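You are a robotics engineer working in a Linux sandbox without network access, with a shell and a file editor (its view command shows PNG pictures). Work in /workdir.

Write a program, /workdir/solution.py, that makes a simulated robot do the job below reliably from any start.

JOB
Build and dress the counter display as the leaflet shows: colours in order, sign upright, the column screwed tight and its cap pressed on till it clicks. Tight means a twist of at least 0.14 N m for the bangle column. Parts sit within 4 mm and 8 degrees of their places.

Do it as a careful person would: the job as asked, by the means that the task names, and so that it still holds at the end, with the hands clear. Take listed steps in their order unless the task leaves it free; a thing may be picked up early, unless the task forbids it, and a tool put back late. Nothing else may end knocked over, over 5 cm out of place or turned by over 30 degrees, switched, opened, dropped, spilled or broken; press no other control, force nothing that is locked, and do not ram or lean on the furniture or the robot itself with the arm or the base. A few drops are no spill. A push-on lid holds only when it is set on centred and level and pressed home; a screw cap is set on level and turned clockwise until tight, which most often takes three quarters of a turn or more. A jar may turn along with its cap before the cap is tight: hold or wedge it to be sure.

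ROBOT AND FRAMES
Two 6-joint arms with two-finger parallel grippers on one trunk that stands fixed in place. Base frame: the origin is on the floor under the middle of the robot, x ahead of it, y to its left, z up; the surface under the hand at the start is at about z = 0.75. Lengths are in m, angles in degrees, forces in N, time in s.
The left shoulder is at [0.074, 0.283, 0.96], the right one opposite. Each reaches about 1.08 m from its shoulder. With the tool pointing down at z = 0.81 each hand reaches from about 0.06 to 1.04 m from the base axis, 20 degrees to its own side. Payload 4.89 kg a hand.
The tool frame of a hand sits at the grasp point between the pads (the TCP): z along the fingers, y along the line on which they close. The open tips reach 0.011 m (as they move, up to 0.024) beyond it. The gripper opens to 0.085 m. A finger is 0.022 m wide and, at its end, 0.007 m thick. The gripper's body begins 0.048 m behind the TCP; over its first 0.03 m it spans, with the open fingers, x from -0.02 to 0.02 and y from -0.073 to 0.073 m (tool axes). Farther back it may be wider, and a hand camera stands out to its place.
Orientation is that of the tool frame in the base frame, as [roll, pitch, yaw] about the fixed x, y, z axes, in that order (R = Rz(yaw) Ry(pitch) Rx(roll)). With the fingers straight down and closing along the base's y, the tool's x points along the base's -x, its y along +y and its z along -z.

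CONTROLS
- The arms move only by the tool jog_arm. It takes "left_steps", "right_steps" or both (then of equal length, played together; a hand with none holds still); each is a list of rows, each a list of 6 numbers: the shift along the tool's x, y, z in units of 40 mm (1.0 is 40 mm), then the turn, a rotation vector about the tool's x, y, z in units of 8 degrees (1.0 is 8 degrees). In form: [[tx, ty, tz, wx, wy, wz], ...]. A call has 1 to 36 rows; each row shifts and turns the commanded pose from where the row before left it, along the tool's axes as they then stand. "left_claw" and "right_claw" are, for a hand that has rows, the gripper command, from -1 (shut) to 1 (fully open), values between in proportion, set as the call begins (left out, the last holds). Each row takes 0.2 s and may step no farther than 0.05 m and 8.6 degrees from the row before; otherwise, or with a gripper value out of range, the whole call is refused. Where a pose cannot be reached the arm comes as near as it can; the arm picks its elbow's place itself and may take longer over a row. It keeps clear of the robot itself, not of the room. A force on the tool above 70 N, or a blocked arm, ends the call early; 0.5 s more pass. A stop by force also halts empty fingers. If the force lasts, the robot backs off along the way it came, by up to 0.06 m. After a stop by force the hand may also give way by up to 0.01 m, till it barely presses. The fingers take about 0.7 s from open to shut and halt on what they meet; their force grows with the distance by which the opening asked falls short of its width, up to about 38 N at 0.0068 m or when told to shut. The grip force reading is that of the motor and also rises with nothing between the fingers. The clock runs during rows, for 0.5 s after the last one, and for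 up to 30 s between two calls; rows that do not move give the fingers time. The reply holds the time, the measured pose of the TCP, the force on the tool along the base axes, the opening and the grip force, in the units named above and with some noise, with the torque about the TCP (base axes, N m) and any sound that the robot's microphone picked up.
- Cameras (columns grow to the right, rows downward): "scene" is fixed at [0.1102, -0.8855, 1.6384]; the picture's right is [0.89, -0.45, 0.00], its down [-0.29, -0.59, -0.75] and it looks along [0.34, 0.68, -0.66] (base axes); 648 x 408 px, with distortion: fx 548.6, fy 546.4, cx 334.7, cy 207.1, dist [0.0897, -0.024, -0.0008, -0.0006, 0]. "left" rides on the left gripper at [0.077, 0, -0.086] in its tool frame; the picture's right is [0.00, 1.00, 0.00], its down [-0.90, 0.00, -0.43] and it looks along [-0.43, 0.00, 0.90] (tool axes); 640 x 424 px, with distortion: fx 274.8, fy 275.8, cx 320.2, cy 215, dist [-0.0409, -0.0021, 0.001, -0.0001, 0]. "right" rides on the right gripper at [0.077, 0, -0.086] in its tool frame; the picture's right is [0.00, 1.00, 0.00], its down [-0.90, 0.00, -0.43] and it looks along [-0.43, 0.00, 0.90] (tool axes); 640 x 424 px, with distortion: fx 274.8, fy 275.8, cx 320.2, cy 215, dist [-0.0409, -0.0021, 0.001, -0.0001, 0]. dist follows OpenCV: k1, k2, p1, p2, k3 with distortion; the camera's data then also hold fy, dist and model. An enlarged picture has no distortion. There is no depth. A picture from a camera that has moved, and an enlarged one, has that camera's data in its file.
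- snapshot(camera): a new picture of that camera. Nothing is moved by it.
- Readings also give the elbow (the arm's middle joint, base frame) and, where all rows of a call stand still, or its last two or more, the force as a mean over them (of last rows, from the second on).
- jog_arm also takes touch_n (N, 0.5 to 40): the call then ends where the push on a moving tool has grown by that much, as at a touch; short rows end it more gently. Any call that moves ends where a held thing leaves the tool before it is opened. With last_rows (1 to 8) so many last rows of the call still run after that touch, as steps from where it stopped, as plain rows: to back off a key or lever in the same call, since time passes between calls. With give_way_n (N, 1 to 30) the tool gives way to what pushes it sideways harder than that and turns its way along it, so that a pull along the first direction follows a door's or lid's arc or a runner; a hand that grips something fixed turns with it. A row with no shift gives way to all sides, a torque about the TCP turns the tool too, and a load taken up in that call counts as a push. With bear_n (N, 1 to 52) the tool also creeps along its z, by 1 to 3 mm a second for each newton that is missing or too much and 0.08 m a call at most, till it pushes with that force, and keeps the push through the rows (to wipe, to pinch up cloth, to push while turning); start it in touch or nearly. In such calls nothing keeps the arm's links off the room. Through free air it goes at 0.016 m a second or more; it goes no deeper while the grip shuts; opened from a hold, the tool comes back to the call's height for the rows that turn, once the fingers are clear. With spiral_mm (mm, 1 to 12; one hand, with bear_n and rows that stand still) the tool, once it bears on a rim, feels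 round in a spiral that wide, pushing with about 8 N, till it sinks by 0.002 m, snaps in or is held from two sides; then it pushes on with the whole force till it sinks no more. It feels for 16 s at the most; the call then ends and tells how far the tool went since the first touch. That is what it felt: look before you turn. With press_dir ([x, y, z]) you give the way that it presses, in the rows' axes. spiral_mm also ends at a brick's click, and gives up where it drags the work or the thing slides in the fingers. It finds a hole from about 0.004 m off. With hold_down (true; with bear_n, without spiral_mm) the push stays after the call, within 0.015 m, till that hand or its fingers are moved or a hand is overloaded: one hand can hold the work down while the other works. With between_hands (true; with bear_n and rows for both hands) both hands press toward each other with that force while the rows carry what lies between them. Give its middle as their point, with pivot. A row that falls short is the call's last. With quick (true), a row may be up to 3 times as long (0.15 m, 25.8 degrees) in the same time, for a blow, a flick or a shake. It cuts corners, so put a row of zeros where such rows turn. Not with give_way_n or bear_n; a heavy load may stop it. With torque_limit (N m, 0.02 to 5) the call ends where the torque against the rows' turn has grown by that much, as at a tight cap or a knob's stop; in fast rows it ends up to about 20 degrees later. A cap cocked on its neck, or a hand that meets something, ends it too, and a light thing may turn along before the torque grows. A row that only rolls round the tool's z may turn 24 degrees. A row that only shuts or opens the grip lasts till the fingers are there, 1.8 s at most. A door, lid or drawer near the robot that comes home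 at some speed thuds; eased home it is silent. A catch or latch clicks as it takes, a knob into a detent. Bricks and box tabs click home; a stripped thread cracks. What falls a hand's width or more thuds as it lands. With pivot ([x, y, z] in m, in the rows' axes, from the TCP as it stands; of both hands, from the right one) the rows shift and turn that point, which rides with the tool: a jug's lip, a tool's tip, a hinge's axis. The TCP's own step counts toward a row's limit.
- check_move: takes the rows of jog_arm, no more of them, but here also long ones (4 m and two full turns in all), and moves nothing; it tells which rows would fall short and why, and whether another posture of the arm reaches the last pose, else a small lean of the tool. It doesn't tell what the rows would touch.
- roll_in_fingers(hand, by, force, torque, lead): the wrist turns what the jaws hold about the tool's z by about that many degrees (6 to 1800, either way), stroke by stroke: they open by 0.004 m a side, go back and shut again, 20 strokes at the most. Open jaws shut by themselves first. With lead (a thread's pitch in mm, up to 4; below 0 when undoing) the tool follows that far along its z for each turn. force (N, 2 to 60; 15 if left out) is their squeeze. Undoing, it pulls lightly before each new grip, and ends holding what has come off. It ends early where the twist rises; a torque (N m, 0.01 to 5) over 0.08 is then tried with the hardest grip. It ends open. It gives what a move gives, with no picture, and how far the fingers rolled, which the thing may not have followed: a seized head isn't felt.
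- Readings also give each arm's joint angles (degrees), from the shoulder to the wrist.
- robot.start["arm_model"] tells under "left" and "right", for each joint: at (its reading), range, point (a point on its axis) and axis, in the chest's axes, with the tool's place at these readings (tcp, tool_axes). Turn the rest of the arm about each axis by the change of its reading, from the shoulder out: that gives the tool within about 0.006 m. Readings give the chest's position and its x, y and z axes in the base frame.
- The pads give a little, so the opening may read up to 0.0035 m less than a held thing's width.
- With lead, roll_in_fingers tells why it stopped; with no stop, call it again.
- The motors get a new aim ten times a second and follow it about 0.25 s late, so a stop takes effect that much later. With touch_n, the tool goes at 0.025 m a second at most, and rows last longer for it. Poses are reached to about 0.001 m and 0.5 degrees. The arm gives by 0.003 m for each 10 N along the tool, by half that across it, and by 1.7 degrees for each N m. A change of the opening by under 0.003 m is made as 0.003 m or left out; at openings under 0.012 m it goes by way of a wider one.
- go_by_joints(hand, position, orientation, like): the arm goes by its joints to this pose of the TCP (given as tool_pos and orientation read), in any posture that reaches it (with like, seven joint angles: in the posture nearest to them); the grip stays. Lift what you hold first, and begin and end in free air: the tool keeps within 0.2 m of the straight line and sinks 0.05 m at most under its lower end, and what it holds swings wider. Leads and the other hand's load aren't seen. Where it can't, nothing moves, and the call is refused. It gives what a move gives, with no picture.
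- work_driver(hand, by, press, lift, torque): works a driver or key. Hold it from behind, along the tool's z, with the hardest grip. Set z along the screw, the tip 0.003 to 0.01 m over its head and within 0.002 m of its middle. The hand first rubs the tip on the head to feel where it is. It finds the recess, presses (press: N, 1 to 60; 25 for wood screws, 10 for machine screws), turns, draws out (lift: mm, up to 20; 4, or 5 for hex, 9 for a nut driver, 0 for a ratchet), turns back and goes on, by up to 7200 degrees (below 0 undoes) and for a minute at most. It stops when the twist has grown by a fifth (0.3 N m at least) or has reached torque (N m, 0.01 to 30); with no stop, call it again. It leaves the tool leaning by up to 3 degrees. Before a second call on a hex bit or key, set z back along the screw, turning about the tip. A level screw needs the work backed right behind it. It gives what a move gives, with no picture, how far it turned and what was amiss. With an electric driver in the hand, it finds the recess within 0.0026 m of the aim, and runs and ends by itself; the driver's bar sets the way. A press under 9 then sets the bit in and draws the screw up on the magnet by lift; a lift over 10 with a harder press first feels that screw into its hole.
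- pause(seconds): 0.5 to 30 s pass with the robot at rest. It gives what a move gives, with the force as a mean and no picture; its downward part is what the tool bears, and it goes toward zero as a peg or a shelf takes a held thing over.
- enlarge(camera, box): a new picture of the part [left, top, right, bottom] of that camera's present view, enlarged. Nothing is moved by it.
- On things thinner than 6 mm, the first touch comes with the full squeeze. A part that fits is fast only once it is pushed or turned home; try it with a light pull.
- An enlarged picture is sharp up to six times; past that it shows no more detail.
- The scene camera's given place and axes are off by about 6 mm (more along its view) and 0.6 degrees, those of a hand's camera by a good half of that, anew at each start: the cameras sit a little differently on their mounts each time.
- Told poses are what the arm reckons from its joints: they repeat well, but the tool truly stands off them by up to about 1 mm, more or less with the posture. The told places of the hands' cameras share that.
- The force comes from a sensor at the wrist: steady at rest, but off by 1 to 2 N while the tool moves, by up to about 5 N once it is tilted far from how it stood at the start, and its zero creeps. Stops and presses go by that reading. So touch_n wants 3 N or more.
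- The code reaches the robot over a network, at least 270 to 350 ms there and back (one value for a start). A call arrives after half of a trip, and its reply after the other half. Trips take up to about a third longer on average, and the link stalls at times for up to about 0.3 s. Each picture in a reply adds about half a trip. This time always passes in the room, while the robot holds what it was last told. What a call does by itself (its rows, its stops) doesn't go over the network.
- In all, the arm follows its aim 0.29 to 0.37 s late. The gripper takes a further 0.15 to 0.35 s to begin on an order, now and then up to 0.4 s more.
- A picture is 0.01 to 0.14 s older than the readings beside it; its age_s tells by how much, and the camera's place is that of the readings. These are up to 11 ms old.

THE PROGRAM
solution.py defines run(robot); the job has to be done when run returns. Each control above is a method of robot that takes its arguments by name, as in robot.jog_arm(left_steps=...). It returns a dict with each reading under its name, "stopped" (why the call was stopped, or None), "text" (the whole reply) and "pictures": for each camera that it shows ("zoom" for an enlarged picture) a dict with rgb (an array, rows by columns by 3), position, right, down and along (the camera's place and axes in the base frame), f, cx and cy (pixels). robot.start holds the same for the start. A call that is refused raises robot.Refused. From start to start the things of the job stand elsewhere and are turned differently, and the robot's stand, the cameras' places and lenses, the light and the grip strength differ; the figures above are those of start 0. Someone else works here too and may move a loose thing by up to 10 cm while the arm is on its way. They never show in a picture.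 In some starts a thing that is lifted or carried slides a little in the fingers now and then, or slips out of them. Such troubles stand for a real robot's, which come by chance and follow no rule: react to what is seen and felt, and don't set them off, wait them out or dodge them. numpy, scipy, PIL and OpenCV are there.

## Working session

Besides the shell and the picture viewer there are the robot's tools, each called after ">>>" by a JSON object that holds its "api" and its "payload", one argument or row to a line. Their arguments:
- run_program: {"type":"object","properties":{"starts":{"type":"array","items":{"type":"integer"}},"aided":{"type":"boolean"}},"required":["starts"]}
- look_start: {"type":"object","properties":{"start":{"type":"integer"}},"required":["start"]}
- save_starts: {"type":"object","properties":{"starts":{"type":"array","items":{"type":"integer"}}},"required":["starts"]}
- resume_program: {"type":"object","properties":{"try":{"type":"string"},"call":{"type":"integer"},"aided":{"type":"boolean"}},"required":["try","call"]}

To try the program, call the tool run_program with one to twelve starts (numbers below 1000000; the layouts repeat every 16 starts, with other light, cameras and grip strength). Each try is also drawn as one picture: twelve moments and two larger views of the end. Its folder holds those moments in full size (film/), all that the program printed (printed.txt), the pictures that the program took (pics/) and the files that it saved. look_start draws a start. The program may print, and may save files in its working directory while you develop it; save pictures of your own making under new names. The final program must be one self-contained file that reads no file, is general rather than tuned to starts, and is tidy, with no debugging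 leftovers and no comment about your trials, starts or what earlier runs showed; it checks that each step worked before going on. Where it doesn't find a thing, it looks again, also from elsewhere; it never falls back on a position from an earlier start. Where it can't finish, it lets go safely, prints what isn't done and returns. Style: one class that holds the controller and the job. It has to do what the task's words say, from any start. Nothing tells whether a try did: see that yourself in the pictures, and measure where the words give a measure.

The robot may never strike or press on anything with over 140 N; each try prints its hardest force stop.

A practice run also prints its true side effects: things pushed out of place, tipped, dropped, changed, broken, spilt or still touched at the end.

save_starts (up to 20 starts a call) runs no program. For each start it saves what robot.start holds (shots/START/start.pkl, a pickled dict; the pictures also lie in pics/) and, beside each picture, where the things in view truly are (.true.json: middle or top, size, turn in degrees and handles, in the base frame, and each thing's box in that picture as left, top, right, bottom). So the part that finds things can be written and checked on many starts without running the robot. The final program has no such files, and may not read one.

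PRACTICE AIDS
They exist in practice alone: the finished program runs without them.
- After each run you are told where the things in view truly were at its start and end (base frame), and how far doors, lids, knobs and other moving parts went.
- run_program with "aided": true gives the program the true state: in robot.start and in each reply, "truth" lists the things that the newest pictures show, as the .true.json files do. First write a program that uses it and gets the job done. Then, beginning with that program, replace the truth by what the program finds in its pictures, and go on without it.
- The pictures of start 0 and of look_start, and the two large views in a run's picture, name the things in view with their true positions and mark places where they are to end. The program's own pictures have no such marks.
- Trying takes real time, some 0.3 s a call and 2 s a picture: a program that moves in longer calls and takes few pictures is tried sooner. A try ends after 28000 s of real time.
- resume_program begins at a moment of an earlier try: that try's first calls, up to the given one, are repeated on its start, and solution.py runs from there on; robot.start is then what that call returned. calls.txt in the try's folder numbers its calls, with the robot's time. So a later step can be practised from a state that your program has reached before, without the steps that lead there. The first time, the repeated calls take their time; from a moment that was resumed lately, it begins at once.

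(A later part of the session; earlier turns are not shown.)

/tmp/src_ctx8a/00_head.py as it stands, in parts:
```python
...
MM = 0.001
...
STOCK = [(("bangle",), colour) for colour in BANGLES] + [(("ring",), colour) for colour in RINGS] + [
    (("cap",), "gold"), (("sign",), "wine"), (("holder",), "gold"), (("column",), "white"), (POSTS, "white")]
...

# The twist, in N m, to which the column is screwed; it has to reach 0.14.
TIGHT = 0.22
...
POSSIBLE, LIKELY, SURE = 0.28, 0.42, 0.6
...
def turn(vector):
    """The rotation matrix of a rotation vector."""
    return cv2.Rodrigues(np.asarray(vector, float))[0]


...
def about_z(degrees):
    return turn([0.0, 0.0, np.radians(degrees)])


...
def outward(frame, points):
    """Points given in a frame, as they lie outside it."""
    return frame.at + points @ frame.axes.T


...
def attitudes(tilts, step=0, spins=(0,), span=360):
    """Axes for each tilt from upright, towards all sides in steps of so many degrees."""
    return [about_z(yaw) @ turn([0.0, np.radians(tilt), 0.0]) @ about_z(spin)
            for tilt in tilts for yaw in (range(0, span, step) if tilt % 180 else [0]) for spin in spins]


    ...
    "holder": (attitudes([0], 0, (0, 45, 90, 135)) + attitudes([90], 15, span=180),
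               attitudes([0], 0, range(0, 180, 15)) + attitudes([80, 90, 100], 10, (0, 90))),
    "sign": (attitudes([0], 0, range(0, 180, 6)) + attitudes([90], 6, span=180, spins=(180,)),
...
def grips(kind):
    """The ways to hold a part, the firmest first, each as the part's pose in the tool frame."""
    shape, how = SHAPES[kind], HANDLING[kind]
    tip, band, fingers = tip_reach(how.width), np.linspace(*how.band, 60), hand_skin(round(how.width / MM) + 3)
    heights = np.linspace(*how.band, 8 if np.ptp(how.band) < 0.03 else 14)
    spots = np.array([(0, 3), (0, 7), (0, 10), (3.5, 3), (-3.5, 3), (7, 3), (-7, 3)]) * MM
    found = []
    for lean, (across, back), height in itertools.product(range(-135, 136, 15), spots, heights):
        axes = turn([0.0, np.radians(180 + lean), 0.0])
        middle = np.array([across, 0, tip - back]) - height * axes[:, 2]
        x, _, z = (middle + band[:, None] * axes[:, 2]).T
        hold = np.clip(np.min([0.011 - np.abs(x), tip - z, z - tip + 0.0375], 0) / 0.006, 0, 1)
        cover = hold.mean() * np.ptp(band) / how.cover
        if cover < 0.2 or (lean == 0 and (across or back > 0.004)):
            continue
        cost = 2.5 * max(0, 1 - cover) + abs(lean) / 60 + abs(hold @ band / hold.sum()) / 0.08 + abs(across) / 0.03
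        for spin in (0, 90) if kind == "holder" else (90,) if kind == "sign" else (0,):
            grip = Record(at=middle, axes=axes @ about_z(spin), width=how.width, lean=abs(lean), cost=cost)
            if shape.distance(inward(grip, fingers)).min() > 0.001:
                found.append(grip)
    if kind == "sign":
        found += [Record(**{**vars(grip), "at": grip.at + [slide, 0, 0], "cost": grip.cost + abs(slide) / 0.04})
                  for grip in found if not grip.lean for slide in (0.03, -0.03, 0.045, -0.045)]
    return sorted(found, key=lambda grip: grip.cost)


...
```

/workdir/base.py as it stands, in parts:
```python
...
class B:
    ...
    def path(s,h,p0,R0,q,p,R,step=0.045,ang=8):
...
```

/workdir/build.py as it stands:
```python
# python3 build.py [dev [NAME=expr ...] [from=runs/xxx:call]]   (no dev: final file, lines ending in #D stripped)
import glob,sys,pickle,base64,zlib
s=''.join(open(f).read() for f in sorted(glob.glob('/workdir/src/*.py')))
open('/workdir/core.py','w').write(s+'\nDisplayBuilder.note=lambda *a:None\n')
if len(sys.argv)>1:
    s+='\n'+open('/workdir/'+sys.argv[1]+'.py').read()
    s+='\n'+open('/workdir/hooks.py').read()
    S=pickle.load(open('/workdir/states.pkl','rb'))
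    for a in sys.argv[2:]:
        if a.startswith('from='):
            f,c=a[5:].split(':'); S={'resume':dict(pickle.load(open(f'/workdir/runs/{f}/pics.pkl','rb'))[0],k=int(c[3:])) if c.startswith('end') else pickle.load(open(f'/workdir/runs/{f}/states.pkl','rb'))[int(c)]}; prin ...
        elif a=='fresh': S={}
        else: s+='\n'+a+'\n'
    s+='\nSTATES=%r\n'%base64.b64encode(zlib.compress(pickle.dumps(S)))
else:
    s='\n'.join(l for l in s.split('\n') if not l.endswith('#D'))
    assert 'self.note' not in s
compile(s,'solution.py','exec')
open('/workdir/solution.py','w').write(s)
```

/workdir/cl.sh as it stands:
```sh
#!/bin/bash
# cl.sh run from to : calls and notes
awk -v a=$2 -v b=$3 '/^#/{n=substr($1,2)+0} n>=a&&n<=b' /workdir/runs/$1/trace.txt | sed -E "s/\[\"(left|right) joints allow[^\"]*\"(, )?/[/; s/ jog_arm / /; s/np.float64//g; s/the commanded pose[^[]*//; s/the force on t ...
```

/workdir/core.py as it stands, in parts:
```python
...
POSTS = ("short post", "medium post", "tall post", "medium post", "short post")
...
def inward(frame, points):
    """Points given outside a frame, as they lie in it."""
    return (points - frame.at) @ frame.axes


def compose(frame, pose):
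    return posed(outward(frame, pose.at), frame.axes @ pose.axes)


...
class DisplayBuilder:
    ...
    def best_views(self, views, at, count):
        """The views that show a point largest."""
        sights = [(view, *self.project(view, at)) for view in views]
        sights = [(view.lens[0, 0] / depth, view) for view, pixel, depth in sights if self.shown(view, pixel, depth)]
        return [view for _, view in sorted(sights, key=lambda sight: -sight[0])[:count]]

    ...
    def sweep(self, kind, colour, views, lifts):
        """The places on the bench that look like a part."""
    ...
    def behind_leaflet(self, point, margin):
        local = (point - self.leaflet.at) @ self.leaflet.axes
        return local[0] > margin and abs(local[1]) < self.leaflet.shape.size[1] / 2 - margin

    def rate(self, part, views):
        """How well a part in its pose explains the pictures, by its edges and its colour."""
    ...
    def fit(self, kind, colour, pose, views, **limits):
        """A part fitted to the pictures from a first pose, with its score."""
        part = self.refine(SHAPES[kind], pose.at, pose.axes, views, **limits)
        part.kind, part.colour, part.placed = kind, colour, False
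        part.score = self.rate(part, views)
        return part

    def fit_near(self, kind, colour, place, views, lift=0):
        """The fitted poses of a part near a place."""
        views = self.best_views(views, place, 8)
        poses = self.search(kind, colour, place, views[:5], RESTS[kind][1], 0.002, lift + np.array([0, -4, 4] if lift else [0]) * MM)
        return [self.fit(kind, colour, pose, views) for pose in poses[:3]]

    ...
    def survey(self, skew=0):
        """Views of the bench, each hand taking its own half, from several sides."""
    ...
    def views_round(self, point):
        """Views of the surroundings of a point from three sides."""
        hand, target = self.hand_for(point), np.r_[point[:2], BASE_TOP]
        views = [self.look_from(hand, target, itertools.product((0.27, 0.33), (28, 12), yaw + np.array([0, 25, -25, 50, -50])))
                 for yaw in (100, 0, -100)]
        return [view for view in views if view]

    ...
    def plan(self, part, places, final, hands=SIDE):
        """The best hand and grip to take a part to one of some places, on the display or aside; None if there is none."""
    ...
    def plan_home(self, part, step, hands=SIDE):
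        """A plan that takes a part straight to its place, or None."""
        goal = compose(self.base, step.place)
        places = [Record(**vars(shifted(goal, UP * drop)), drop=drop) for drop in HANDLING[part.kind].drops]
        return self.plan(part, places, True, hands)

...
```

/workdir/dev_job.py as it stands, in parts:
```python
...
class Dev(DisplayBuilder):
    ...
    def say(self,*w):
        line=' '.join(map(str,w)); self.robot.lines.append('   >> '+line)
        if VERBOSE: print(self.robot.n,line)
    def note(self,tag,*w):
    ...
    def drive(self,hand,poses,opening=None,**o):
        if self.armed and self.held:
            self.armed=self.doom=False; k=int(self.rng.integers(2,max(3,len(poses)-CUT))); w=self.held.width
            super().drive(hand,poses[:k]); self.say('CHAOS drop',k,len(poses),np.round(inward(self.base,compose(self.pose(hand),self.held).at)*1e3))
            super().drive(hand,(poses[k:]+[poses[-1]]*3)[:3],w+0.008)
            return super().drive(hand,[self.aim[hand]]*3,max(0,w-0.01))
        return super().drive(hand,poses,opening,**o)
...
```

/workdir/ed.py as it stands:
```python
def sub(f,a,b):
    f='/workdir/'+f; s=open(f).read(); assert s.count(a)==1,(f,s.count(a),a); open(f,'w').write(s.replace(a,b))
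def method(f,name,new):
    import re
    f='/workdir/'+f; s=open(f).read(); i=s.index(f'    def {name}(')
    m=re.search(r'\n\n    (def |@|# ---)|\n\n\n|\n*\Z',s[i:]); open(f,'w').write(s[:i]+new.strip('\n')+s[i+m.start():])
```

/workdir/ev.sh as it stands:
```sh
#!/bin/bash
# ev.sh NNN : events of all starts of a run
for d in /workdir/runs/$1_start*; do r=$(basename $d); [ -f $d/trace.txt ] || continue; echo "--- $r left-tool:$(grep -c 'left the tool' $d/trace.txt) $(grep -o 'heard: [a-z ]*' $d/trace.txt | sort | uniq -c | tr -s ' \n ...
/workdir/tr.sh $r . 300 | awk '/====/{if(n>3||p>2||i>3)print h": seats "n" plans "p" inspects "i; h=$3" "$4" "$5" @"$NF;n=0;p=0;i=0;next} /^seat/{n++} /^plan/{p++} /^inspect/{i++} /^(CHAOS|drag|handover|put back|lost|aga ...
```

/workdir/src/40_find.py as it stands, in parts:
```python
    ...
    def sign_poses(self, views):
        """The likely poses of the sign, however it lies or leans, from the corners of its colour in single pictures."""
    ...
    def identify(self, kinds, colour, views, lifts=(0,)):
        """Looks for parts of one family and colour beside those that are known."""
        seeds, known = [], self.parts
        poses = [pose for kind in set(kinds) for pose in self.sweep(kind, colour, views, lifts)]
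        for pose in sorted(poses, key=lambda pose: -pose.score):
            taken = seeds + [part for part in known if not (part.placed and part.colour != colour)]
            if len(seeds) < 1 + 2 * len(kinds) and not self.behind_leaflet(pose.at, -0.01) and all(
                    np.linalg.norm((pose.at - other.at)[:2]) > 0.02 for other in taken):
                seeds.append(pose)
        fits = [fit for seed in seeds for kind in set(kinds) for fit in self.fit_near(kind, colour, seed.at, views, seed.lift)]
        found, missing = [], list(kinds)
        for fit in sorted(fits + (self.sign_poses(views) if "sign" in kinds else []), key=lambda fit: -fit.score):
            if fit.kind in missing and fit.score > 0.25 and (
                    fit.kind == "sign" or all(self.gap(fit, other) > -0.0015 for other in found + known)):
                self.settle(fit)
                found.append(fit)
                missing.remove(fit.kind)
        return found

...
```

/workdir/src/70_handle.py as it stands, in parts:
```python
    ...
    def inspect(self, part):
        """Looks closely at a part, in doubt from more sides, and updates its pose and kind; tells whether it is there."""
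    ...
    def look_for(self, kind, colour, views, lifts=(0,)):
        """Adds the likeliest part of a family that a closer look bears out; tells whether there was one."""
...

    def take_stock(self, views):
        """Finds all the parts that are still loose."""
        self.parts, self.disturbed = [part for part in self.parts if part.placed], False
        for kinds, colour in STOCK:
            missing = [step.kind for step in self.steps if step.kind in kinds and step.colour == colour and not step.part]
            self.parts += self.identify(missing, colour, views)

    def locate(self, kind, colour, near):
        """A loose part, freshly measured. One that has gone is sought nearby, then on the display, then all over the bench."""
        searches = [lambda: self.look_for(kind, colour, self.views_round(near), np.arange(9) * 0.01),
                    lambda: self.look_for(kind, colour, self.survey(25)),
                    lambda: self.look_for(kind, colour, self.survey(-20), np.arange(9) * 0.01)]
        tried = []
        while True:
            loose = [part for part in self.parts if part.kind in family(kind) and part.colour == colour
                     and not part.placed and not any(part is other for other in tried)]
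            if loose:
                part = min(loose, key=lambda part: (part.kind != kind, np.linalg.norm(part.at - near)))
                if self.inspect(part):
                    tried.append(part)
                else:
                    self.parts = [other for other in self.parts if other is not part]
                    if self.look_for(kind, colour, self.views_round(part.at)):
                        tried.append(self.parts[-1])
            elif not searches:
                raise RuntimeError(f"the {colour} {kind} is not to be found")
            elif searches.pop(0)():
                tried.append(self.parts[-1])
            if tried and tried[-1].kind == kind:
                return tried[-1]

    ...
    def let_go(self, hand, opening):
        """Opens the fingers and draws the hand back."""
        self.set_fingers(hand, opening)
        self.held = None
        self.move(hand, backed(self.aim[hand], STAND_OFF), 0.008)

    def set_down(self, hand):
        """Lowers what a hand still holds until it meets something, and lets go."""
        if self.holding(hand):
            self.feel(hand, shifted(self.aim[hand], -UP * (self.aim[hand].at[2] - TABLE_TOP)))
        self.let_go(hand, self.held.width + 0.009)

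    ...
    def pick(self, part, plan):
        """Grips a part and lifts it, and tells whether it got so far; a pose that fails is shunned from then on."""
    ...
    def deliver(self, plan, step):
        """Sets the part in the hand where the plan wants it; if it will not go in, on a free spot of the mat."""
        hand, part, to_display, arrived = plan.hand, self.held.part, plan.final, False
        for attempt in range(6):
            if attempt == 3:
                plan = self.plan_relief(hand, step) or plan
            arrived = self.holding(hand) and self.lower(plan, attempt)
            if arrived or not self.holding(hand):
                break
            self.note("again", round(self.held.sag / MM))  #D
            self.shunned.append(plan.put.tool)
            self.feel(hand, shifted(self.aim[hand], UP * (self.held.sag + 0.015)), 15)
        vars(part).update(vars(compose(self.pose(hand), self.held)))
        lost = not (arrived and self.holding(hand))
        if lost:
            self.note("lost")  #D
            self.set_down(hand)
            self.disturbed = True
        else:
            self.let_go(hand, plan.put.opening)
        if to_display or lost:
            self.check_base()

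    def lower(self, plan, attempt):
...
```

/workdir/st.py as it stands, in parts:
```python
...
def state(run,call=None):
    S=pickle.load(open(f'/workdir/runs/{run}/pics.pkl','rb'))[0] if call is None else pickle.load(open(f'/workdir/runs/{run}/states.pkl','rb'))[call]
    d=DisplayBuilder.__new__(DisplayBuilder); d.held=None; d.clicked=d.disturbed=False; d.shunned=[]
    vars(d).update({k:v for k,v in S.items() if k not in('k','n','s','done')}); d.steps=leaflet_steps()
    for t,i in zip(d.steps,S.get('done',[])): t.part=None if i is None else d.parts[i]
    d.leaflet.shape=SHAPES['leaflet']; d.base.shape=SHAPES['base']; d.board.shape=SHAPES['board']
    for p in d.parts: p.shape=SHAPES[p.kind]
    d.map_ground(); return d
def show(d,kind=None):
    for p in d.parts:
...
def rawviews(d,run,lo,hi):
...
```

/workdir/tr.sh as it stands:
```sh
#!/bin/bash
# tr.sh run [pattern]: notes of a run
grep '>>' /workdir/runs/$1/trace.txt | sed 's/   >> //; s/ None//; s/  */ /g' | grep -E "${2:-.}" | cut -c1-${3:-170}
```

View /workdir/v/a.png

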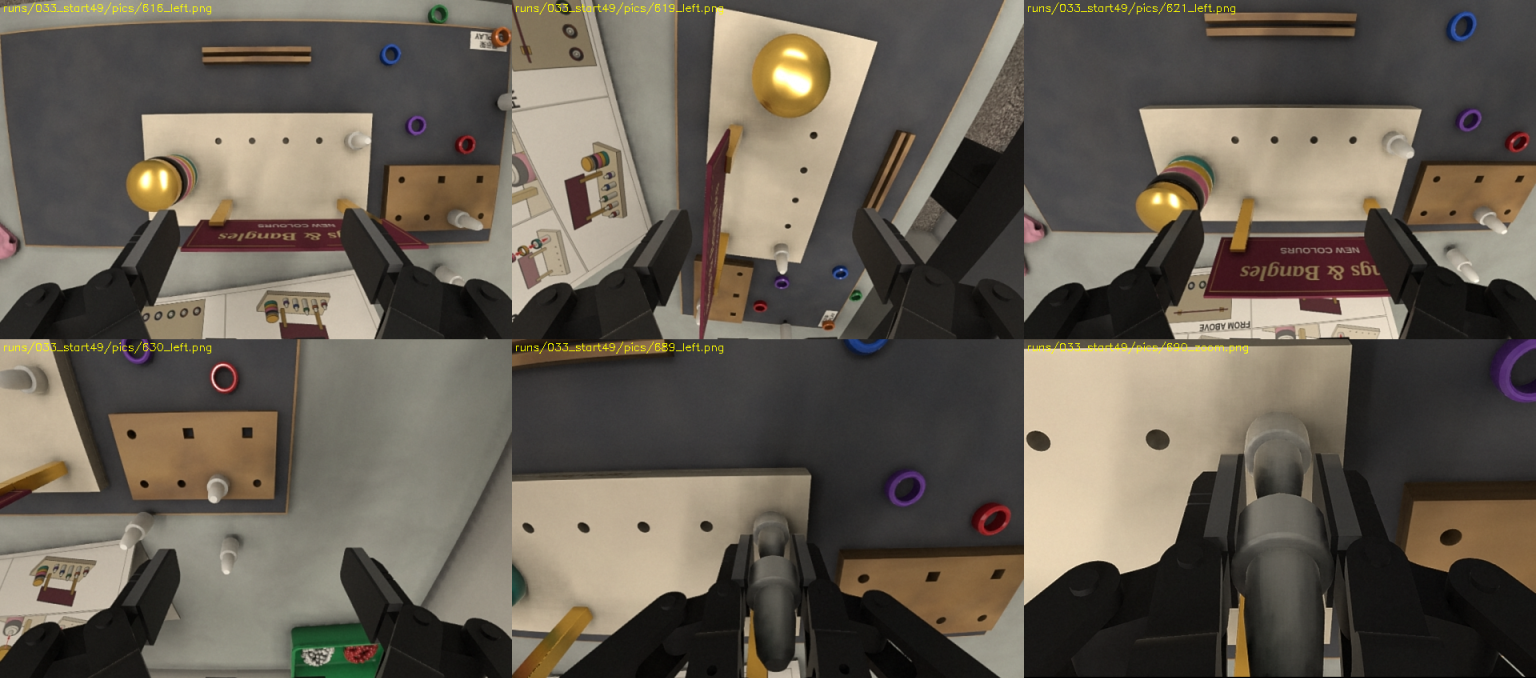

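```bash
cd /workdir; cat > t_p.py <<'E'
from st import *
d=state('033_start49',617); V=rawviews(d,'033_start49',619,666); print(len(V)); show(d,'post')
d.parts=[p for p in d.parts if 'post' not in p.kind]
at=compose(d.base,d.steps[9].place)
poses=sorted([p for k in set(POSTS) for p in d.sweep(k,'white',V,(0,))],key=lambda p:-p.score); seeds=[]
for p in poses:
    if len(seeds)<16 and not d.behind_leaflet(p.at,-0.01) and all(np.linalg.norm((p.at-o.at)[:2])>0.02 for o in seeds+[q for q in d.parts if not(q.placed and q.colour!='white')]): seeds.append(p); print(round(p.score,2),np.round(inward(d.base,p.at)*1e3),np.round(p.axes[:,2],1))
for f in d.fit_near('short post','white',at.at,V): print(round(f.score,2),np.round(inward(d.base,f.at)*1e3),f.axes[:,2])
B=d.best_views(V,at.at,8); f=d.fit('short post','white',at,B); print(f.score,inward(d.base,f.at)*1e3,[v.n for v in B],[round(d.rate(f,[v]),2) for v in B])
E
export OMP_NUM_THREADS=1 OPENBLAS_NUM_THREADS=1; python3 t_p.py
```

```text
23
short post white [ 70. 286.   8.] [-0.  0.  1.] [-0.23  0.97 -0.  ] 0.66
tall post white [-94. 348.  20.] [0. 0. 1.] [ 0.12  0.99 -0.  ] 0.65
medium post white [167. 292.   1.] [0. 0. 1.] [ 0.49  0.87 -0.  ] 0.61
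medium post white [119. 188.  13.] [0. 0. 1.] [ 0.99  0.12 -0.  ] 0.59
0.58 [ 69. 287.   8.] [0. 0. 1.]
0.41 [-95. 347.  20.] [0. 0. 1.]
0.38 [165. 291.   1.] [0. 0. 1.]
0.37 [121. 187.  13.] [0. 0. 1.]
0.31 [198.  19.   8.] [0. 0. 1.]
0.31 [190.  51.   8.] [0. 0. 1.]
0.29 [-183.  323.   -8.] [-0.1 -1.   0. ]
0.25 [206. -97.   1.] [0. 0. 1.]
0.23 [ 46. -41.  14.] [0. 0. 1.]
0.22 [  58. -477.  -20.] [0. 1. 0.]
0.21 [  46. -521.  -20.] [0.4 0.9 0. ]
0.21 [-38. 123.  24.] [0. 0. 1.]
0.2 [ 114. -413.  -20.] [-1.   0.1  0. ]
0.2 [ 21. 359.  -2.] [1. 0. 0.]
0.2 [ 66. -41.  12.] [0. 1. 0.]
0.19 [62. -5. 12.] [0. 1. 0.]
0.46 [-38. 125.  14.] [0.0118 0.0075 0.9999]
0.14 [-42. 129.  15.] [-0.6604  0.7074 -0.2517]
0.14 [-40. 125.  17.] [-0.815   0.3081  0.4907]
0.45366479209339894 [-38.4634 124.564   13.9534] [623, 621, 638, 640, 625, 647, 642, 619] [np.float64(0.49), np.float64(0.42), np.float64(0.54), np.float64(0.47), np.float64(0.45), np.float64(0.27), np.float64(0.0), np.float64(0.44)]
```

```bash
cd /workdir; cat > /tmp/e3.py <<'E'
import sys; sys.path.insert(0,'/workdir')
from ed import *
sub('src/00_head.py','''        if cover < 0.2 or (lean == 0''','''        if cover < (0.1 if kind == "holder" else 0.2) or (lean == 0''')
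sub('src/00_head.py','attitudes([80, 90, 100], 10, (0, 90))','attitudes([45, 62, 78, 90, 102, 118, 135], 10, (0, 90))')
sub('src/00_head.py','''# The twist, in N m''','''# The heights over the display at which a fallen part may have been caught.
LIFTS = np.arange(0, 81, 10) * MM

# The twist, in N m''')
method('src/70_handle.py','take_stock','''
    def missing(self, kinds, colour):
        """The parts of some kinds and a colour whose whereabouts are not known."""
        wanted = [step.kind for step in self.steps if step.kind in kinds and step.colour == colour]
        for part in self.parts:
            if part.colour == colour and part.kind in wanted:
                wanted.remove(part.kind)
        return wanted

    def take_stock(self, views):
        """Finds all the parts that are still loose, with a close look at the doubtful and a second search for the missing."""
        self.parts, self.disturbed = [part for part in self.parts if part.placed], False
        for kinds, colour in STOCK:
            self.parts += self.identify(self.missing(kinds, colour), colour, views)
        self.parts = [part for part in self.parts if part.placed or part.score > LIKELY or self.inspect(part)]
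        more = []
        for kinds, colour in STOCK:
            for kind in self.missing(kinds, colour):
                self.note("missing", kind, colour)  #D
                more = more or self.views_round(self.base.at) + self.survey(25)
                self.look_for(kind, colour, more, LIFTS)
''')
sub('src/70_handle.py','self.views_round(near), np.arange(9) * 0.01),','self.views_round(near), LIFTS),')
sub('src/70_handle.py','self.survey(-20), np.arange(9) * 0.01)]','self.survey(-20), LIFTS)]')
sub('src/40_find.py','''        found, missing = [], list(kinds)
        for fit in sorted(fits + (self.sign_poses(views) if "sign" in kinds else []), key=lambda fit: -fit.score):
''','''        fits += self.sign_poses(views) if "sign" in kinds else []
        for step in (step for step in self.steps if step.kind in kinds and step.colour == colour and not step.part):
            place = compose(self.base, step.place)
            fits.append(self.fit(step.kind, colour, place, self.best_views(views, place.at, 8), trust=[0.001] * 6))
        found, missing = [], list(kinds)
        for fit in sorted(fits, key=lambda fit: -fit.score):
''')
sub('src/70_handle.py','''        else:
            self.let_go(hand, plan.put.opening)
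        if to_display or lost:''','''        else:
            self.let_go(hand, plan.put.opening)
        self.disturbed |= lost or to_display != plan.final
        if to_display or lost:''')
sub('src/70_handle.py','''            self.set_down(hand)
            self.disturbed = True
        else:''','''            self.set_down(hand)
        else:''')
E
python3 /tmp/e3.py; python3 build.py dev_job >/dev/null; cat > t_h2.py <<'E'
from st import *
d=state('033_start45')
part=[p for p in d.parts if p.kind=='holder' and abs(p.axes[2,2])<0.5][0]
for k in (0,1):
  for yaw in (0,60,120,180,270):
    for spin in (0,90):
        part.axes=about_z(yaw)@turn([0,np.pi/2,0])@about_z(spin); part.at=outward(d.base,np.array([-0.12,0.2,-0.013])); t=time.time()
        p=d.plan_home(part,d.steps[k]); print(k,yaw,spin,p and (p.hand,p.grip.lean,round(float(p.grip.cost),1),round(float(p.cost),1),p.grip.at*1e3,round(p.pick.room*1e3),round(p.put.room*1e3)),round(time.time()-t))
E
export OMP_NUM_THREADS=1 OPENBLAS_NUM_THREADS=1; python3 t_h2.py
```

```text
0 0 0 ('left', 45, 3.3, 5.1, array([-9.6109,  0.    , 18.8744]), 6, 12) 3
0 0 90 ('left', 45, 3.3, 5.3, array([-9.6109,  0.    , 18.8744]), 6, 10) 1
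0 60 0 ('left', 45, 3.3, 5.2, array([-9.6109,  0.    , 18.8744]), 6, 12) 1
0 60 90 ('left', 45, 3.3, 5.3, array([-9.6109,  0.    , 18.8744]), 6, 10) 1
0 120 0 ('left', 45, 3.3, 5.2, array([ 9.6109,  0.    , 18.8744]), 6, 11) 1
0 120 90 ('left', 45, 3.3, 5.3, array([ 9.6109,  0.    , 18.8744]), 6, 12) 1
0 180 0 ('left', 45, 3.3, 5.1, array([ 9.6109,  0.    , 18.8744]), 6, 11) 1
0 180 90 ('left', 45, 3.3, 5.3, array([ 9.6109,  0.    , 18.8744]), 6, 12) 1
0 270 0 ('left', 45, 3.3, 5.3, array([-9.6109,  0.    , 18.8744]), 6, 12) 1
0 270 90 ('left', 45, 3.3, 5.5, array([-9.6109,  0.    , 18.8744]), 6, 10) 1
1 0 0 ('left', 45, 3.3, 5.5, array([-9.6109,  0.    , 18.8744]), 6, 12) 1
1 0 90 ('left', 45, 3.3, 5.6, array([-9.6109,  0.    , 18.8744]), 6, 12) 1
1 60 0 ('left', 45, 3.3, 5.6, array([-9.6109,  0.    , 18.8744]), 6, 12) 1
1 60 90 ('left', 45, 3.3, 5.7, array([-9.6109,  0.    , 18.8744]), 6, 12) 1
1 120 0 ('left', 45, 3.3, 5.7, array([-9.6109,  0.    , 18.8744]), 6, 12) 1
1 120 90 ('left', 45, 3.3, 5.7, array([ 9.6109,  0.    , 18.8744]), 6, 12) 1
1 180 0 ('left', 45, 3.3, 5.8, array([-9.6109,  0.    , 18.8744]), 6, 12) 1
1 180 90 ('left', 45, 3.3, 5.6, array([ 9.6109,  0.    , 18.8744]), 6, 12) 1
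1 270 0 ('left', 45, 3.3, 5.7, array([-9.6109,  0.    , 18.8744]), 6, 12) 1
1 270 90 ('left', 45, 3.3, 5.9, array([-9.6109,  0.    , 18.8744]), 6, 12) 1
```

```bash
cd /workdir; python3 - <<'E'
import sys; sys.path.insert(0,'/workdir')
from ed import *
sub('dev_job.py',"            super().drive(hand,poses[:k]); self.say(","            rep=super().drive(hand,poses[:k])\n            if rep['stopped']: return rep\n            self.say(")
E
python3 build.py dev_job fresh VERBOSE=False UNTIL=4 CUT=4 'CHAOS=dict(holder=1,column=1)'
```

```text
(no output)
```

>>> {"api": "run_program", "payload": {
  "starts": [52,53,54,55,56,57],
  "aided": true
}}

```text
start 52: the program ran to its end; ended at 1345 s after 513 calls; force stops 0; side effects: none; picture: runs/034_start52/film.png
truly, at the start (base frame, m): short ring post middle [0.615, 0.287, 0.79], turned -90.0 degrees; resin ring middle [0.33, 0.091, 0.755], turned 109.0 degrees; medium ring post middle [0.699, -0.136, 0.771], turned 93.0 degrees; resin ring middle [0.449, 0.341, 0.767], turned 178.0 degrees; tall ring post middle [0.508, 0.424, 0.762], turned -98.0 degrees; resin ring middle [0.351, 0.307, 0.767], turned 121.0 degrees; medium ring post middle [0.707, 0.265, 0.783], turned -94.0 degrees; resin ring middle [0.381, 0.186, 0.767], turned -135.0 degrees; short ring post middle [0.656, 0.283, 0.788], turned 34.0 degrees; resin ring middle [0.374, 0.357, 0.767], turned 52.0 degrees; sign holder middle [0.56, 0.32, 0.812], turned -90.0 degrees; sign holder middle [0.56, 0.26, 0.812], turned -90.0 degrees; display sign middle [0.395, 0.0, 0.794], turned -90.0 degrees; small resin bangle middle [0.332, -0.18, 0.765], turned -91.0 degrees; small resin bangle middle [0.439, -0.285, 0.769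], turned 39.0 degrees; small resin bangle middle [0.546, -0.214, 0.769], turned 103.0 degrees
truly, at the end (base frame, m): short ring post middle [0.615, 0.287, 0.79], turned -90.0 degrees; resin ring middle [0.33, 0.091, 0.755], turned 109.0 degrees; medium ring post middle [0.699, -0.136, 0.771], turned 93.0 degrees; resin ring middle [0.449, 0.341, 0.767], turned 178.0 degrees; tall ring post middle [0.508, 0.424, 0.762], turned -98.0 degrees; resin ring middle [0.351, 0.307, 0.767], turned 121.0 degrees; medium ring post middle [0.707, 0.265, 0.783], turned -94.0 degrees; resin ring middle [0.381, 0.186, 0.767], turned -135.0 degrees; short ring post middle [0.656, 0.283, 0.788], turned 34.0 degrees; resin ring middle [0.374, 0.357, 0.767], turned 52.0 degrees; sign holder middle [0.589, -0.04, 0.818], turned -91.0 degrees; sign holder middle [0.59, 0.116, 0.818], turned -90.0 degrees; display sign middle [0.589, 0.037, 0.876], turned 90.0 degrees; small resin bangle middle [0.331, -0.18, 0.765], turned -91.0 degrees; small resin bangle middle [0.439, -0.285, 0.769], turned 39.0 degrees; small resin bangle middle [0.546, -0.214, 0.769], turned 103.0 degrees
ENOUGH
calls 513 cpu 515 time 1344.7

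start 53: the program ran to its end; ended at 1702 s after 666 calls; force stops 0; side effects: none; picture: runs/034_start53/film.png
truly, at the start (base frame, m): short ring post middle [0.626, 0.277, 0.776], turned 129.0 degrees; resin ring middle [0.308, 0.085, 0.767], turned -36.0 degrees; medium ring post middle [0.603, 0.036, 0.795], turned -119.0 degrees; resin ring middle [0.309, 0.143, 0.767], turned 146.0 degrees; tall ring post middle [0.371, 0.262, 0.802], turned 36.0 degrees; resin ring middle [0.506, 0.383, 0.763], turned -172.0 degrees; medium ring post middle [0.613, 0.22, 0.795], turned 177.0 degrees; resin ring middle [0.395, 0.385, 0.755], turned 16.0 degrees; short ring post middle [0.51, 0.201, 0.79], turned -90.0 degrees; resin ring middle [0.408, 0.199, 0.767], turned -112.0 degrees; sign holder middle [0.51, 0.32, 0.812], turned -90.0 degrees; sign holder middle [0.51, 0.26, 0.812], turned -90.0 degrees; display sign middle [0.345, 0.0, 0.794], turned -90.0 degrees; small resin bangle middle [0.42, -0.368, 0.769], turned -18.0 degrees; small resin bangle middle [0.375, -0.215, 0.769], turned -90.0 degrees; small resin bangle middle [0.32, -0.32, 0.769], turned -76.0 degrees
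truly, at the end (base frame, m): short ring post middle [0.626, 0.277, 0.776], turned 129.0 degrees; resin ring middle [0.308, 0.085, 0.767], turned -36.0 degrees; medium ring post middle [0.603, 0.036, 0.795], turned -119.0 degrees; resin ring middle [0.309, 0.143, 0.767], turned 146.0 degrees; tall ring post middle [0.371, 0.262, 0.802], turned 36.0 degrees; resin ring middle [0.506, 0.383, 0.763], turned -172.0 degrees; medium ring post middle [0.631, 0.246, 0.766], turned -134.0 degrees; short ring post middle [0.51, 0.201, 0.79], turned -90.0 degrees; resin ring middle [0.408, 0.199, 0.767], turned -112.0 degrees; sign holder middle [0.542, -0.036, 0.818], turned -90.0 degrees; sign holder middle [0.541, 0.121, 0.818], turned 90.0 degrees; display sign middle [0.542, 0.042, 0.876], turned 90.0 degrees; small resin bangle middle [0.42, -0.368, 0.769], turned -18.0 degrees; small resin bangle middle [0.375, -0.215, 0.769], turned -90.0 degrees; small resin bangle middle [0.32, -0.32, 0.769], turned -76.0 degrees; small resin bangle middle [0.495, -0.214, 0.769], turned 156.0 degrees
ENOUGH
calls 666 cpu 483 time 1701.5

start 54: the program ran to its end; ended at 1336 s after 511 calls; force stops 0; side effects: none; picture: runs/034_start54/film.png
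truly, at the start (base frame, m): short ring post middle [0.691, 0.199, 0.761], turned 94.0 degrees; resin ring middle [0.525, 0.388, 0.767], turned 76.0 degrees; medium ring post middle [0.615, 0.251, 0.797], turned -90.0 degrees; resin ring middle [0.366, 0.4, 0.767], turned -15.0 degrees; tall ring post middle [0.442, 0.44, 0.79], turned -171.0 degrees; resin ring middle [0.433, 0.37, 0.767], turned 18.0 degrees; medium ring post middle [0.685, 0.292, 0.766], turned -29.0 degrees; resin ring middle [0.36, 0.339, 0.767], turned 173.0 degrees; short ring post middle [0.56, 0.251, 0.79], turned -90.0 degrees; resin ring middle [0.35, 0.121, 0.767], turned 160.0 degrees; sign holder middle [0.56, 0.37, 0.812], turned -90.0 degrees; sign holder middle [0.56, 0.31, 0.812], turned -90.0 degrees; display sign middle [0.395, 0.05, 0.794], turned -90.0 degrees; small resin bangle middle [0.515, -0.305, 0.769], turned 92.0 degrees; small resin bangle middle [0.368, -0.167, 0.769], turned -108.0 degrees; small resin bangle middle [0.335, -0.073, 0.766], turned -3.0 degrees
truly, at the end (base frame, m): short ring post middle [0.691, 0.199, 0.761], turned 94.0 degrees; resin ring middle [0.525, 0.388, 0.767], turned 76.0 degrees; medium ring post middle [0.615, 0.251, 0.797], turned -90.0 degrees; resin ring middle [0.366, 0.4, 0.767], turned -15.0 degrees; resin ring middle [0.433, 0.37, 0.767], turned 18.0 degrees; medium ring post middle [0.685, 0.292, 0.766], turned -29.0 degrees; resin ring middle [0.36, 0.339, 0.767], turned 173.0 degrees; short ring post middle [0.56, 0.251, 0.79], turned -90.0 degrees; resin ring middle [0.35, 0.121, 0.767], turned 160.0 degrees; sign holder middle [0.59, 0.01, 0.818], turned -90.0 degrees; sign holder middle [0.59, 0.166, 0.818],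 turned -90.0 degrees; display sign middle [0.59, 0.088, 0.876], turned 90.0 degrees; small resin bangle middle [0.515, -0.305, 0.769], turned 92.0 degrees; small resin bangle middle [0.368, -0.167, 0.769], turned -108.0 degrees; small resin bangle middle [0.334, -0.073, 0.766], turned -3.0 degrees; small resin bangle middle [0.61, -0.204, 0.769], turned 113.0 degrees
ENOUGH
calls 511 cpu 473 time 1335.2

start 55: the program ran to its end; ended at 1787 s after 681 calls; force stops 0; side effects: none; picture: runs/034_start55/film.png
truly, at the start (base frame, m): short ring post middle [0.807, 0.164, 0.788], turned -167.0 degrees; resin ring middle [0.561, 0.304, 0.767], turned -13.0 degrees; medium ring post middle [0.8, 0.225, 0.795], turned -107.0 degrees; resin ring middle [0.605, 0.258, 0.767], turned 48.0 degrees; tall ring post middle [0.58, 0.35, 0.802], turned 68.0 degrees; resin ring middle [0.47, 0.156, 0.755], turned 24.0 degrees; medium ring post middle [0.865, 0.278, 0.783], turned -153.0 degrees; resin ring middle [0.489, -0.082, 0.763], turned 114.0 degrees; short ring post middle [0.799, 0.091, 0.788], turned 11.0 degrees; resin ring middle [0.693, 0.385, 0.755], turned -88.0 degrees; sign holder middle [0.71, 0.32, 0.812], turned -90.0 degrees; sign holder middle [0.71, 0.26, 0.812], turned -90.0 degrees; display sign middle [0.545, 0.0, 0.794], turned -90.0 degrees; small resin bangle middle [0.5, -0.225, 0.769], turned 95.0 degrees; small resin bangle middle [0.575, -0.215, 0.769], turned -90.0 degrees; small resin bangle middle [0.517, -0.359, 0.769], turned 84.0 degrees
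truly, at the end (base frame, m): short ring post middle [0.807, 0.164, 0.788], turned -167.0 degrees; resin ring middle [0.561, 0.304, 0.767], turned -13.0 degrees; medium ring post middle [0.8, 0.225, 0.795], turned -107.0 degrees; resin ring middle [0.605, 0.258, 0.767], turned 48.0 degrees; tall ring post middle [0.58, 0.35, 0.802], turned 68.0 degrees; resin ring middle [0.47, 0.156, 0.755], turned 24.0 degrees; medium ring post middle [0.865, 0.278, 0.783], turned -153.0 degrees; resin ring middle [0.488, -0.082, 0.762], turned 118.0 degrees; short ring post middle [0.799, 0.091, 0.788], turned 11.0 degrees; resin ring middle [0.693, 0.385, 0.755], turned -88.0 degrees; sign holder middle [0.747, -0.05, 0.818], turned 91.0 degrees; sign holder middle [0.743, 0.106, 0.818], turned -89.0 degrees; display sign middle [0.745, 0.028, 0.876], turned -88.0 degrees; small resin bangle middle [0.5, -0.225, 0.769], turned 95.0 degrees; small resin bangle middle [0.575, -0.215, 0.769], turned -90.0 degrees; small resin bangle middle [0.514, -0.363, 0.767], turned 86.0 degrees
ENOUGH
calls 681 cpu 558 time 1786.8

start 56: the program ran to its end; ended at 1441 s after 524 calls; force stops 0; side effects: none; picture: runs/034_start56/film.png
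truly, at the start (base frame, m): short ring post middle [0.599, 0.013, 0.788], turned 76.0 degrees; resin ring middle [0.426, 0.233, 0.767], turned 176.0 degrees; medium ring post middle [0.657, 0.215, 0.783], turned 89.0 degrees; resin ring middle [0.27, 0.136, 0.755], turned 86.0 degrees; tall ring post middle [0.38, 0.102, 0.802], turned -157.0 degrees; resin ring middle [0.443, 0.315, 0.767], turned 23.0 degrees; medium ring post middle [0.635, 0.157, 0.766], turned 106.0 degrees; resin ring middle [0.288, 0.255, 0.763], turned 165.0 degrees; short ring post middle [0.62, 0.113, 0.776], turned -8.0 degrees; resin ring middle [0.362, 0.302, 0.767], turned -70.0 degrees; sign holder middle [0.51, 0.27, 0.812], turned -90.0 degrees; sign holder middle [0.51, 0.21, 0.812], turned -90.0 degrees; display sign middle [0.345, -0.05, 0.794], turned -90.0 degrees; small resin bangle middle [0.442, -0.367, 0.769], turned 123.0 degrees; small resin bangle middle [0.49, -0.257, 0.769], turned -155.0 degrees; small resin bangle middle [0.328, -0.423, 0.768], turned -86.0 degrees
truly, at the end (base frame, m): short ring post middle [0.599, 0.013, 0.788], turned 76.0 degrees; resin ring middle [0.426, 0.233, 0.767], turned 176.0 degrees; medium ring post middle [0.657, 0.215, 0.783], turned 89.0 degrees; resin ring middle [0.27, 0.136, 0.755], turned 86.0 degrees; tall ring post middle [0.38, 0.102, 0.802], turned -157.0 degrees; resin ring middle [0.443, 0.315, 0.767], turned 23.0 degrees; medium ring post middle [0.636, 0.157, 0.766], turned 106.0 degrees; resin ring middle [0.287, 0.255, 0.762], turned 165.0 degrees; short ring post middle [0.62, 0.113, 0.776], turned -8.0 degrees; resin ring middle [0.362, 0.302, 0.767], turned -70.0 degrees; sign holder middle [0.54, 0.064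, 0.818], turned -90.0 degrees; sign holder middle [0.54, -0.092, 0.818], turned -90.0 degrees; display sign middle [0.54, -0.013, 0.876], turned -90.0 degrees; small resin bangle middle [0.442, -0.367, 0.769], turned 123.0 degrees; small resin bangle middle [0.49, -0.257, 0.769], turned -155.0 degrees; small resin bangle middle [0.328, -0.424, 0.768], turned -86.0 degrees
ENOUGH
calls 524 cpu 505 time 1440.0

start 57: the program ran to its end; ended at 1505 s after 547 calls; force stops 0; side effects: none; picture: runs/034_start57/film.png
truly, at the start (base frame, m): short ring post middle [0.704, 0.098, 0.788], turned -95.0 degrees; resin ring middle [0.387, -0.008, 0.762], turned 86.0 degrees; medium ring post middle [0.72, -0.015, 0.783], turned -18.0 degrees; resin ring middle [0.567, 0.179, 0.767], turned 57.0 degrees; tall ring post middle [0.457, 0.212, 0.802], turned 150.0 degrees; resin ring middle [0.389, 0.238, 0.763], turned 56.0 degrees; medium ring post middle [0.665, 0.194, 0.797], turned -90.0 degrees; resin ring middle [0.536, 0.246, 0.767], turned 178.0 degrees; short ring post middle [0.712, 0.172, 0.788], turned -114.0 degrees; resin ring middle [0.721, 0.307, 0.763], turned -103.0 degrees; sign holder middle [0.61, 0.27, 0.812], turned -90.0 degrees; sign holder middle [0.61, 0.21, 0.812], turned -90.0 degrees; display sign middle [0.445, -0.05, 0.794], turned -90.0 degrees; small resin bangle middle [0.632, -0.385, 0.769], turned 141.0 degrees; small resin bangle middle [0.388, -0.157, 0.767], turned -170.0 degrees; small resin bangle middle [0.468, -0.319, 0.769], turned 81.0 degrees
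truly, at the end (base frame, m): short ring post middle [0.704, 0.098, 0.788], turned -95.0 degrees; resin ring middle [0.386, -0.008, 0.762], turned 86.0 degrees; medium ring post middle [0.72, -0.015, 0.783], turned -18.0 degrees; resin ring middle [0.567, 0.179, 0.767], turned 57.0 degrees; tall ring post middle [0.457, 0.212, 0.802], turned 151.0 degrees; resin ring middle [0.388, 0.238, 0.763], turned 56.0 degrees; medium ring post middle [0.665, 0.194, 0.797], turned -90.0 degrees; resin ring middle [0.536, 0.246, 0.767], turned 178.0 degrees; short ring post middle [0.712, 0.172, 0.788], turned -114.0 degrees; resin ring middle [0.721, 0.307, 0.763], turned -104.0 degrees; sign holder middle [0.64, -0.09, 0.818], turned -90.0 degrees; sign holder middle [0.64, 0.065, 0.818], turned -90.0 degrees; display sign middle [0.64, -0.012, 0.876], turned -90.0 degrees; small resin bangle middle [0.632, -0.385, 0.769], turned 141.0 degrees; small resin bangle middle [0.387, -0.157, 0.766], turned -170.0 degrees; small resin bangle middle [0.468, -0.319, 0.769], turned 81.0 degrees
ENOUGH
calls 547 cpu 525 time 1504.2
```

```bash
cd /workdir; ./ev.sh 034 | grep -v -E 'CHAOS|: lost|^stock' | cut -c1-150; for s in 52 53 54 55 56 57; do ./tr.sh 034_start$s '^missing|^base' 60 | awk '/^missing/||$3!~/^\[-?0\./{print}' | head -8 | tr '\n' ';'; echo; done
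```

```text
--- 034_start52 left-tool:1  2 heard: thud 
- - - @133: seats 4 plans 1 inspects 2
- - - @233: seats 2 plans 2 inspects 4
- - - @396: seats 7 plans 1 inspects 4
--- 034_start53 left-tool:0  1 heard: thud 
0 holder gold @71: again 22
0 holder gold @71: spiral [ 4.9 -1.7 38.6]
0 holder gold @71: again 36
0 holder gold @71: spiral [ 0. -3.3 26.2]
0 holder gold @71: again 24
0 holder gold @71: spiral [-0.1 -3.6 35. ]
0 holder gold @71: again 33
0 holder gold @71: spiral [ 1.9 -2.7 34.4]
0 holder gold @71: again 33
0 holder gold @71: spiral [ 3.4 -1.8 38.2]
0 holder gold @71: again 36
0 holder gold @71: seats 78 plans 1 inspects 1
1 holder gold @360: again 0
1 holder gold @360: again 0
1 holder gold @360: again 0
1 holder gold @360: again 0
1 holder gold @360: again 0
1 holder gold @360: again 0
- - - @437: inspect holder gold s0.49 tilt0.0 moved[ 0.12 -0.46 -0.35] err[ 0.33 0.27 -0.35] t0
--- 034_start54 left-tool:0  2 heard: thud 
- - - @226: seats 4 plans 1 inspects 3
- - - @378: seats 7 plans 2 inspects 5
--- 034_start55 left-tool:0  1 heard: thud 
: seats  plans  inspects 4
0 holder gold @85: seats 0 plans 1 inspects 4
3 column white @328: again 26
3 column white @328: spiral [ -0.8 -10.8 24.9]
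3 column white @328: again 24
3 column white @328: spiral [ 1.3 -4.1 20.4]
3 column white @328: again 19
3 column white @328: seats 42 plans 3 inspects 5
- - - @541: seats 3 plans 3 inspects 7
--- 034_start56 left-tool:0 
- - - @399: seats 5 plans 2 inspects 5
--- 034_start57 left-tool:0  2 heard: thud 
: seats  plans  inspects 5
0 holder gold @86: seats 0 plans 1 inspects 5
1 holder gold @174: again 0
1 holder gold @174: again 0
1 holder gold @174: again 0
1 holder gold @174: again 0
1 holder gold @174: again 0
1 holder gold @174: again 0
3 column white @295: seats 1 plans 2 inspects 5
- - - @395: inspect column white s0.13 tilt88.7 moved[21.93 19.34 15.95]
- - - @395: seats 3 plans 3 inspects 7

base 0.77 [1.27 4.53 0. ] 0.33;base 0.78 [1.49 4.57 0. ] 0.32;base 0.78 [1.34 4.6 0. ] 0.31;
base 0.73 [ 0.05 -0.12 0. ] 0.07;
base 0.7 [ 4.12 -9.49 0. ] 1.36;base 0.67 [ 4.22 -9.74 0. ] 1.42;base 0.67 [ 4.3 -9.59 0. ] 1.37;
base 0.7 [-1.06 0.48 0. ] 0.1;
```

```bash
cd /workdir; ./cl.sh 034_start57 174 200 150 | cut -c1-150 | tail -32; ./tr.sh 034_start53 'CHAOS|held|again|lost|plan|missing|stock' 160 | head -16
```

```text
   >> off [-28.5 361.1  -5.9] 0.0
   >> plan (left,True,0,0.0,0.4,12,12,0.0)
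#179 left 2 p=[0.5912,0.2853,0.9254] F=[-0.1,0.3,-2.0] M=[-0.06,-0.07,0.01] w=0.0851 g=0.0
#180 left 15 {c-0.25} p=[0.6094,0.2693,0.8611] F=[0.0,0.0,-0.3] M=[0.02,0.0,0.03] w=0.0315 g=0.1
   >> last holder gold s0.65 tilt0.0 moved[ 0.13 -0.46 -0.  ] err[ 0.29 -0.39 -0.  ] t0
#182 left 7 {touch_n: 6} p=[0.6097,0.2691,0.8285] F=[0.3,0.3,-0.4] M=[-0.01,0.04,0.02] w=0.0315 g=0.1
#183 left 9 {touch_n: 6} p=[0.6096,0.2685,0.8169] F=[0.3,-0.2,0.1] M=[0.02,0.05,0.02] w=0.0315 g=0.1
#184 left 3 {c-0.91} p=[0.6096,0.2687,0.817] F=[0.2,1.0,0.1] M=[0.05,0.04,0.02] w=0.0141 g=34.9
#185 left 18 {touch_n: 10} p=[0.6095,0.2688,0.8476] F=[0.5,0.5,-0.6] M=[-0.06,0.07,0.01] w=0.0141 g=34.6
#186 left 19 p=[0.6401,-0.0915,0.9541] F=[0.1,0.5,-0.3] M=[-0.06,0.02,0.02] w=0.0141 g=34.6
   >> CHAOS drop 19 25 [ 46. -41. 167.]
#187 left 3 {c-0.48} p=[0.64,-0.0913,0.8741] F=[0.1,0.3,0.4] M=[-0.01,0.02,0.03] w=0.0217 g=0.1  [heard: thud]
#188 left 3 {c-0.91} p=[0.64,-0.0913,0.8742] F=[0.2,0.1,0.5] M=[0.01,0.03,0.02] w=0.0141 g=35.6
   >> again 0
#189 left 10 {touch_n: 15} p=[0.6396,-0.0909,0.8891] F=[0.1,-0.2,-0.6] M=[0.06,0.01,0.01] w=0.0141 g=36.4
#190 left 4 {touch_n: 10} p=[0.6397,-0.0911,0.8741] F=[0.3,0.3,1.7] M=[-0.03,0.05,0.04] w=0.0141 g=36.2 row 2 : TOUCH;
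   >> again 0
#191 left 10 {touch_n: 15} p=[0.6397,-0.0912,0.889] F=[0.5,0.2,-0.9] M=[-0.02,0.06,0.02] w=0.0141 g=36.3
#192 left 4 {touch_n: 10} p=[0.6399,-0.0914,0.8741] F=[0.0,0.1,1.9] M=[0.01,0.03,0.03] w=0.0141 g=36.1 row 2 : TOUCH;
   >> again 0
#193 left 10 {touch_n: 15} p=[0.6392,-0.0905,0.8888] F=[0.3,0.4,-1.0] M=[-0.07,0.04,0.01] w=0.0141 g=36.4
#194 left 4 {touch_n: 10} p=[0.6394,-0.0914,0.8739] F=[0.6,0.2,0.4] M=[-0.09,0.06,0.02] w=0.0141 g=36.7 row 2 : TOUCH;
   >> again 0
#195 left 10 {touch_n: 15} p=[0.6399,-0.0909,0.889] F=[-0.2,0.4,-0.9] M=[-0.03,-0.03,0.01] w=0.0141 g=35.8
#196 left 4 {touch_n: 10} p=[0.6396,-0.0913,0.874] F=[0.2,0.1,0.9] M=[0.0,-0.02,0.03] w=0.0141 g=35.9 row 2 : TOUCH;
   >> again 0
#197 left 10 {touch_n: 15} p=[0.6397,-0.091,0.8891] F=[0.0,0.4,-0.8] M=[-0.03,-0.02,0.01] w=0.0141 g=36.3
#198 left 4 {touch_n: 10} p=[0.6397,-0.0912,0.874] F=[0.0,-0.2,1.2] M=[-0.06,-0.01,0.02] w=0.0141 g=36.0 row 2 : TOUCH;
   >> again 0
#199 left 10 {touch_n: 15} p=[0.6399,-0.0912,0.8889] F=[-0.1,0.3,-0.8] M=[-0.04,-0.02,0.02] w=0.0141 g=35.8
   >> lost
#200 left 36 {touch_n: 6} p=[0.64,-0.0912,0.8738] F=[-0.1,0.1,1.1] M=[-0.07,-0.04,0.04] w=0.0141 g=36.3 row 11 : TOUCH;
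stock 19 [('teal', 'bangle', 0.47), ('black', 'bangle', 0.44), ('green', 'ring', 0.46), ('gold', 'holder', 0.46)]
plan ('left', True, 0, 0.0, 0.4, 12, 12, 0.0)
CHAOS drop 10 15 [ 45. 115. 132.]
held holder gold s0.41 tilt3.6 [ 5. -0. 2.45] 3.6 [0.26 0.18 0.42 0.15 0.31 0.36 0.22 0.27]
again 22
held holder gold s0.20 tilt3.5 [ 0.09 0. -0. ] 0.0 [0.3 0.2 0.25 0.12 0.22 0.28 0.26 0.27]
again 36
held holder gold s0.29 tilt0.3 [ 0.19 0. 12.15] 0.1 [0.2 0.16 0.23 0.19 0.22 0.3 0.26 0.26]
again 24
held holder gold s0.28 tilt13.8 [-1.89 0. 0.95] 13.9 [0.22 0.16 0.28 0.16 0.3 0.26 0.26 0.32]
again 33
held holder gold s0.26 tilt24.9 [1.59 0. 4.01] 11.0 [0.26 0.24 0.24 0.17 0.25 0.21 0.28 0.19]
again 33
held holder gold s0.33 tilt16.5 [3.78 0. 1.23] 6.0 [0.19 0.23 0.32 0.19 0.32 0.31 0.24 0.3 ]
again 36
lost
```

```bash
cd /workdir; python3 build.py dev_job fresh VERBOSE=False CUT=4 'CHAOS=dict(cap=1,bangle=.3,post=.4,ring=.35)'
```

```text
(no output)
```

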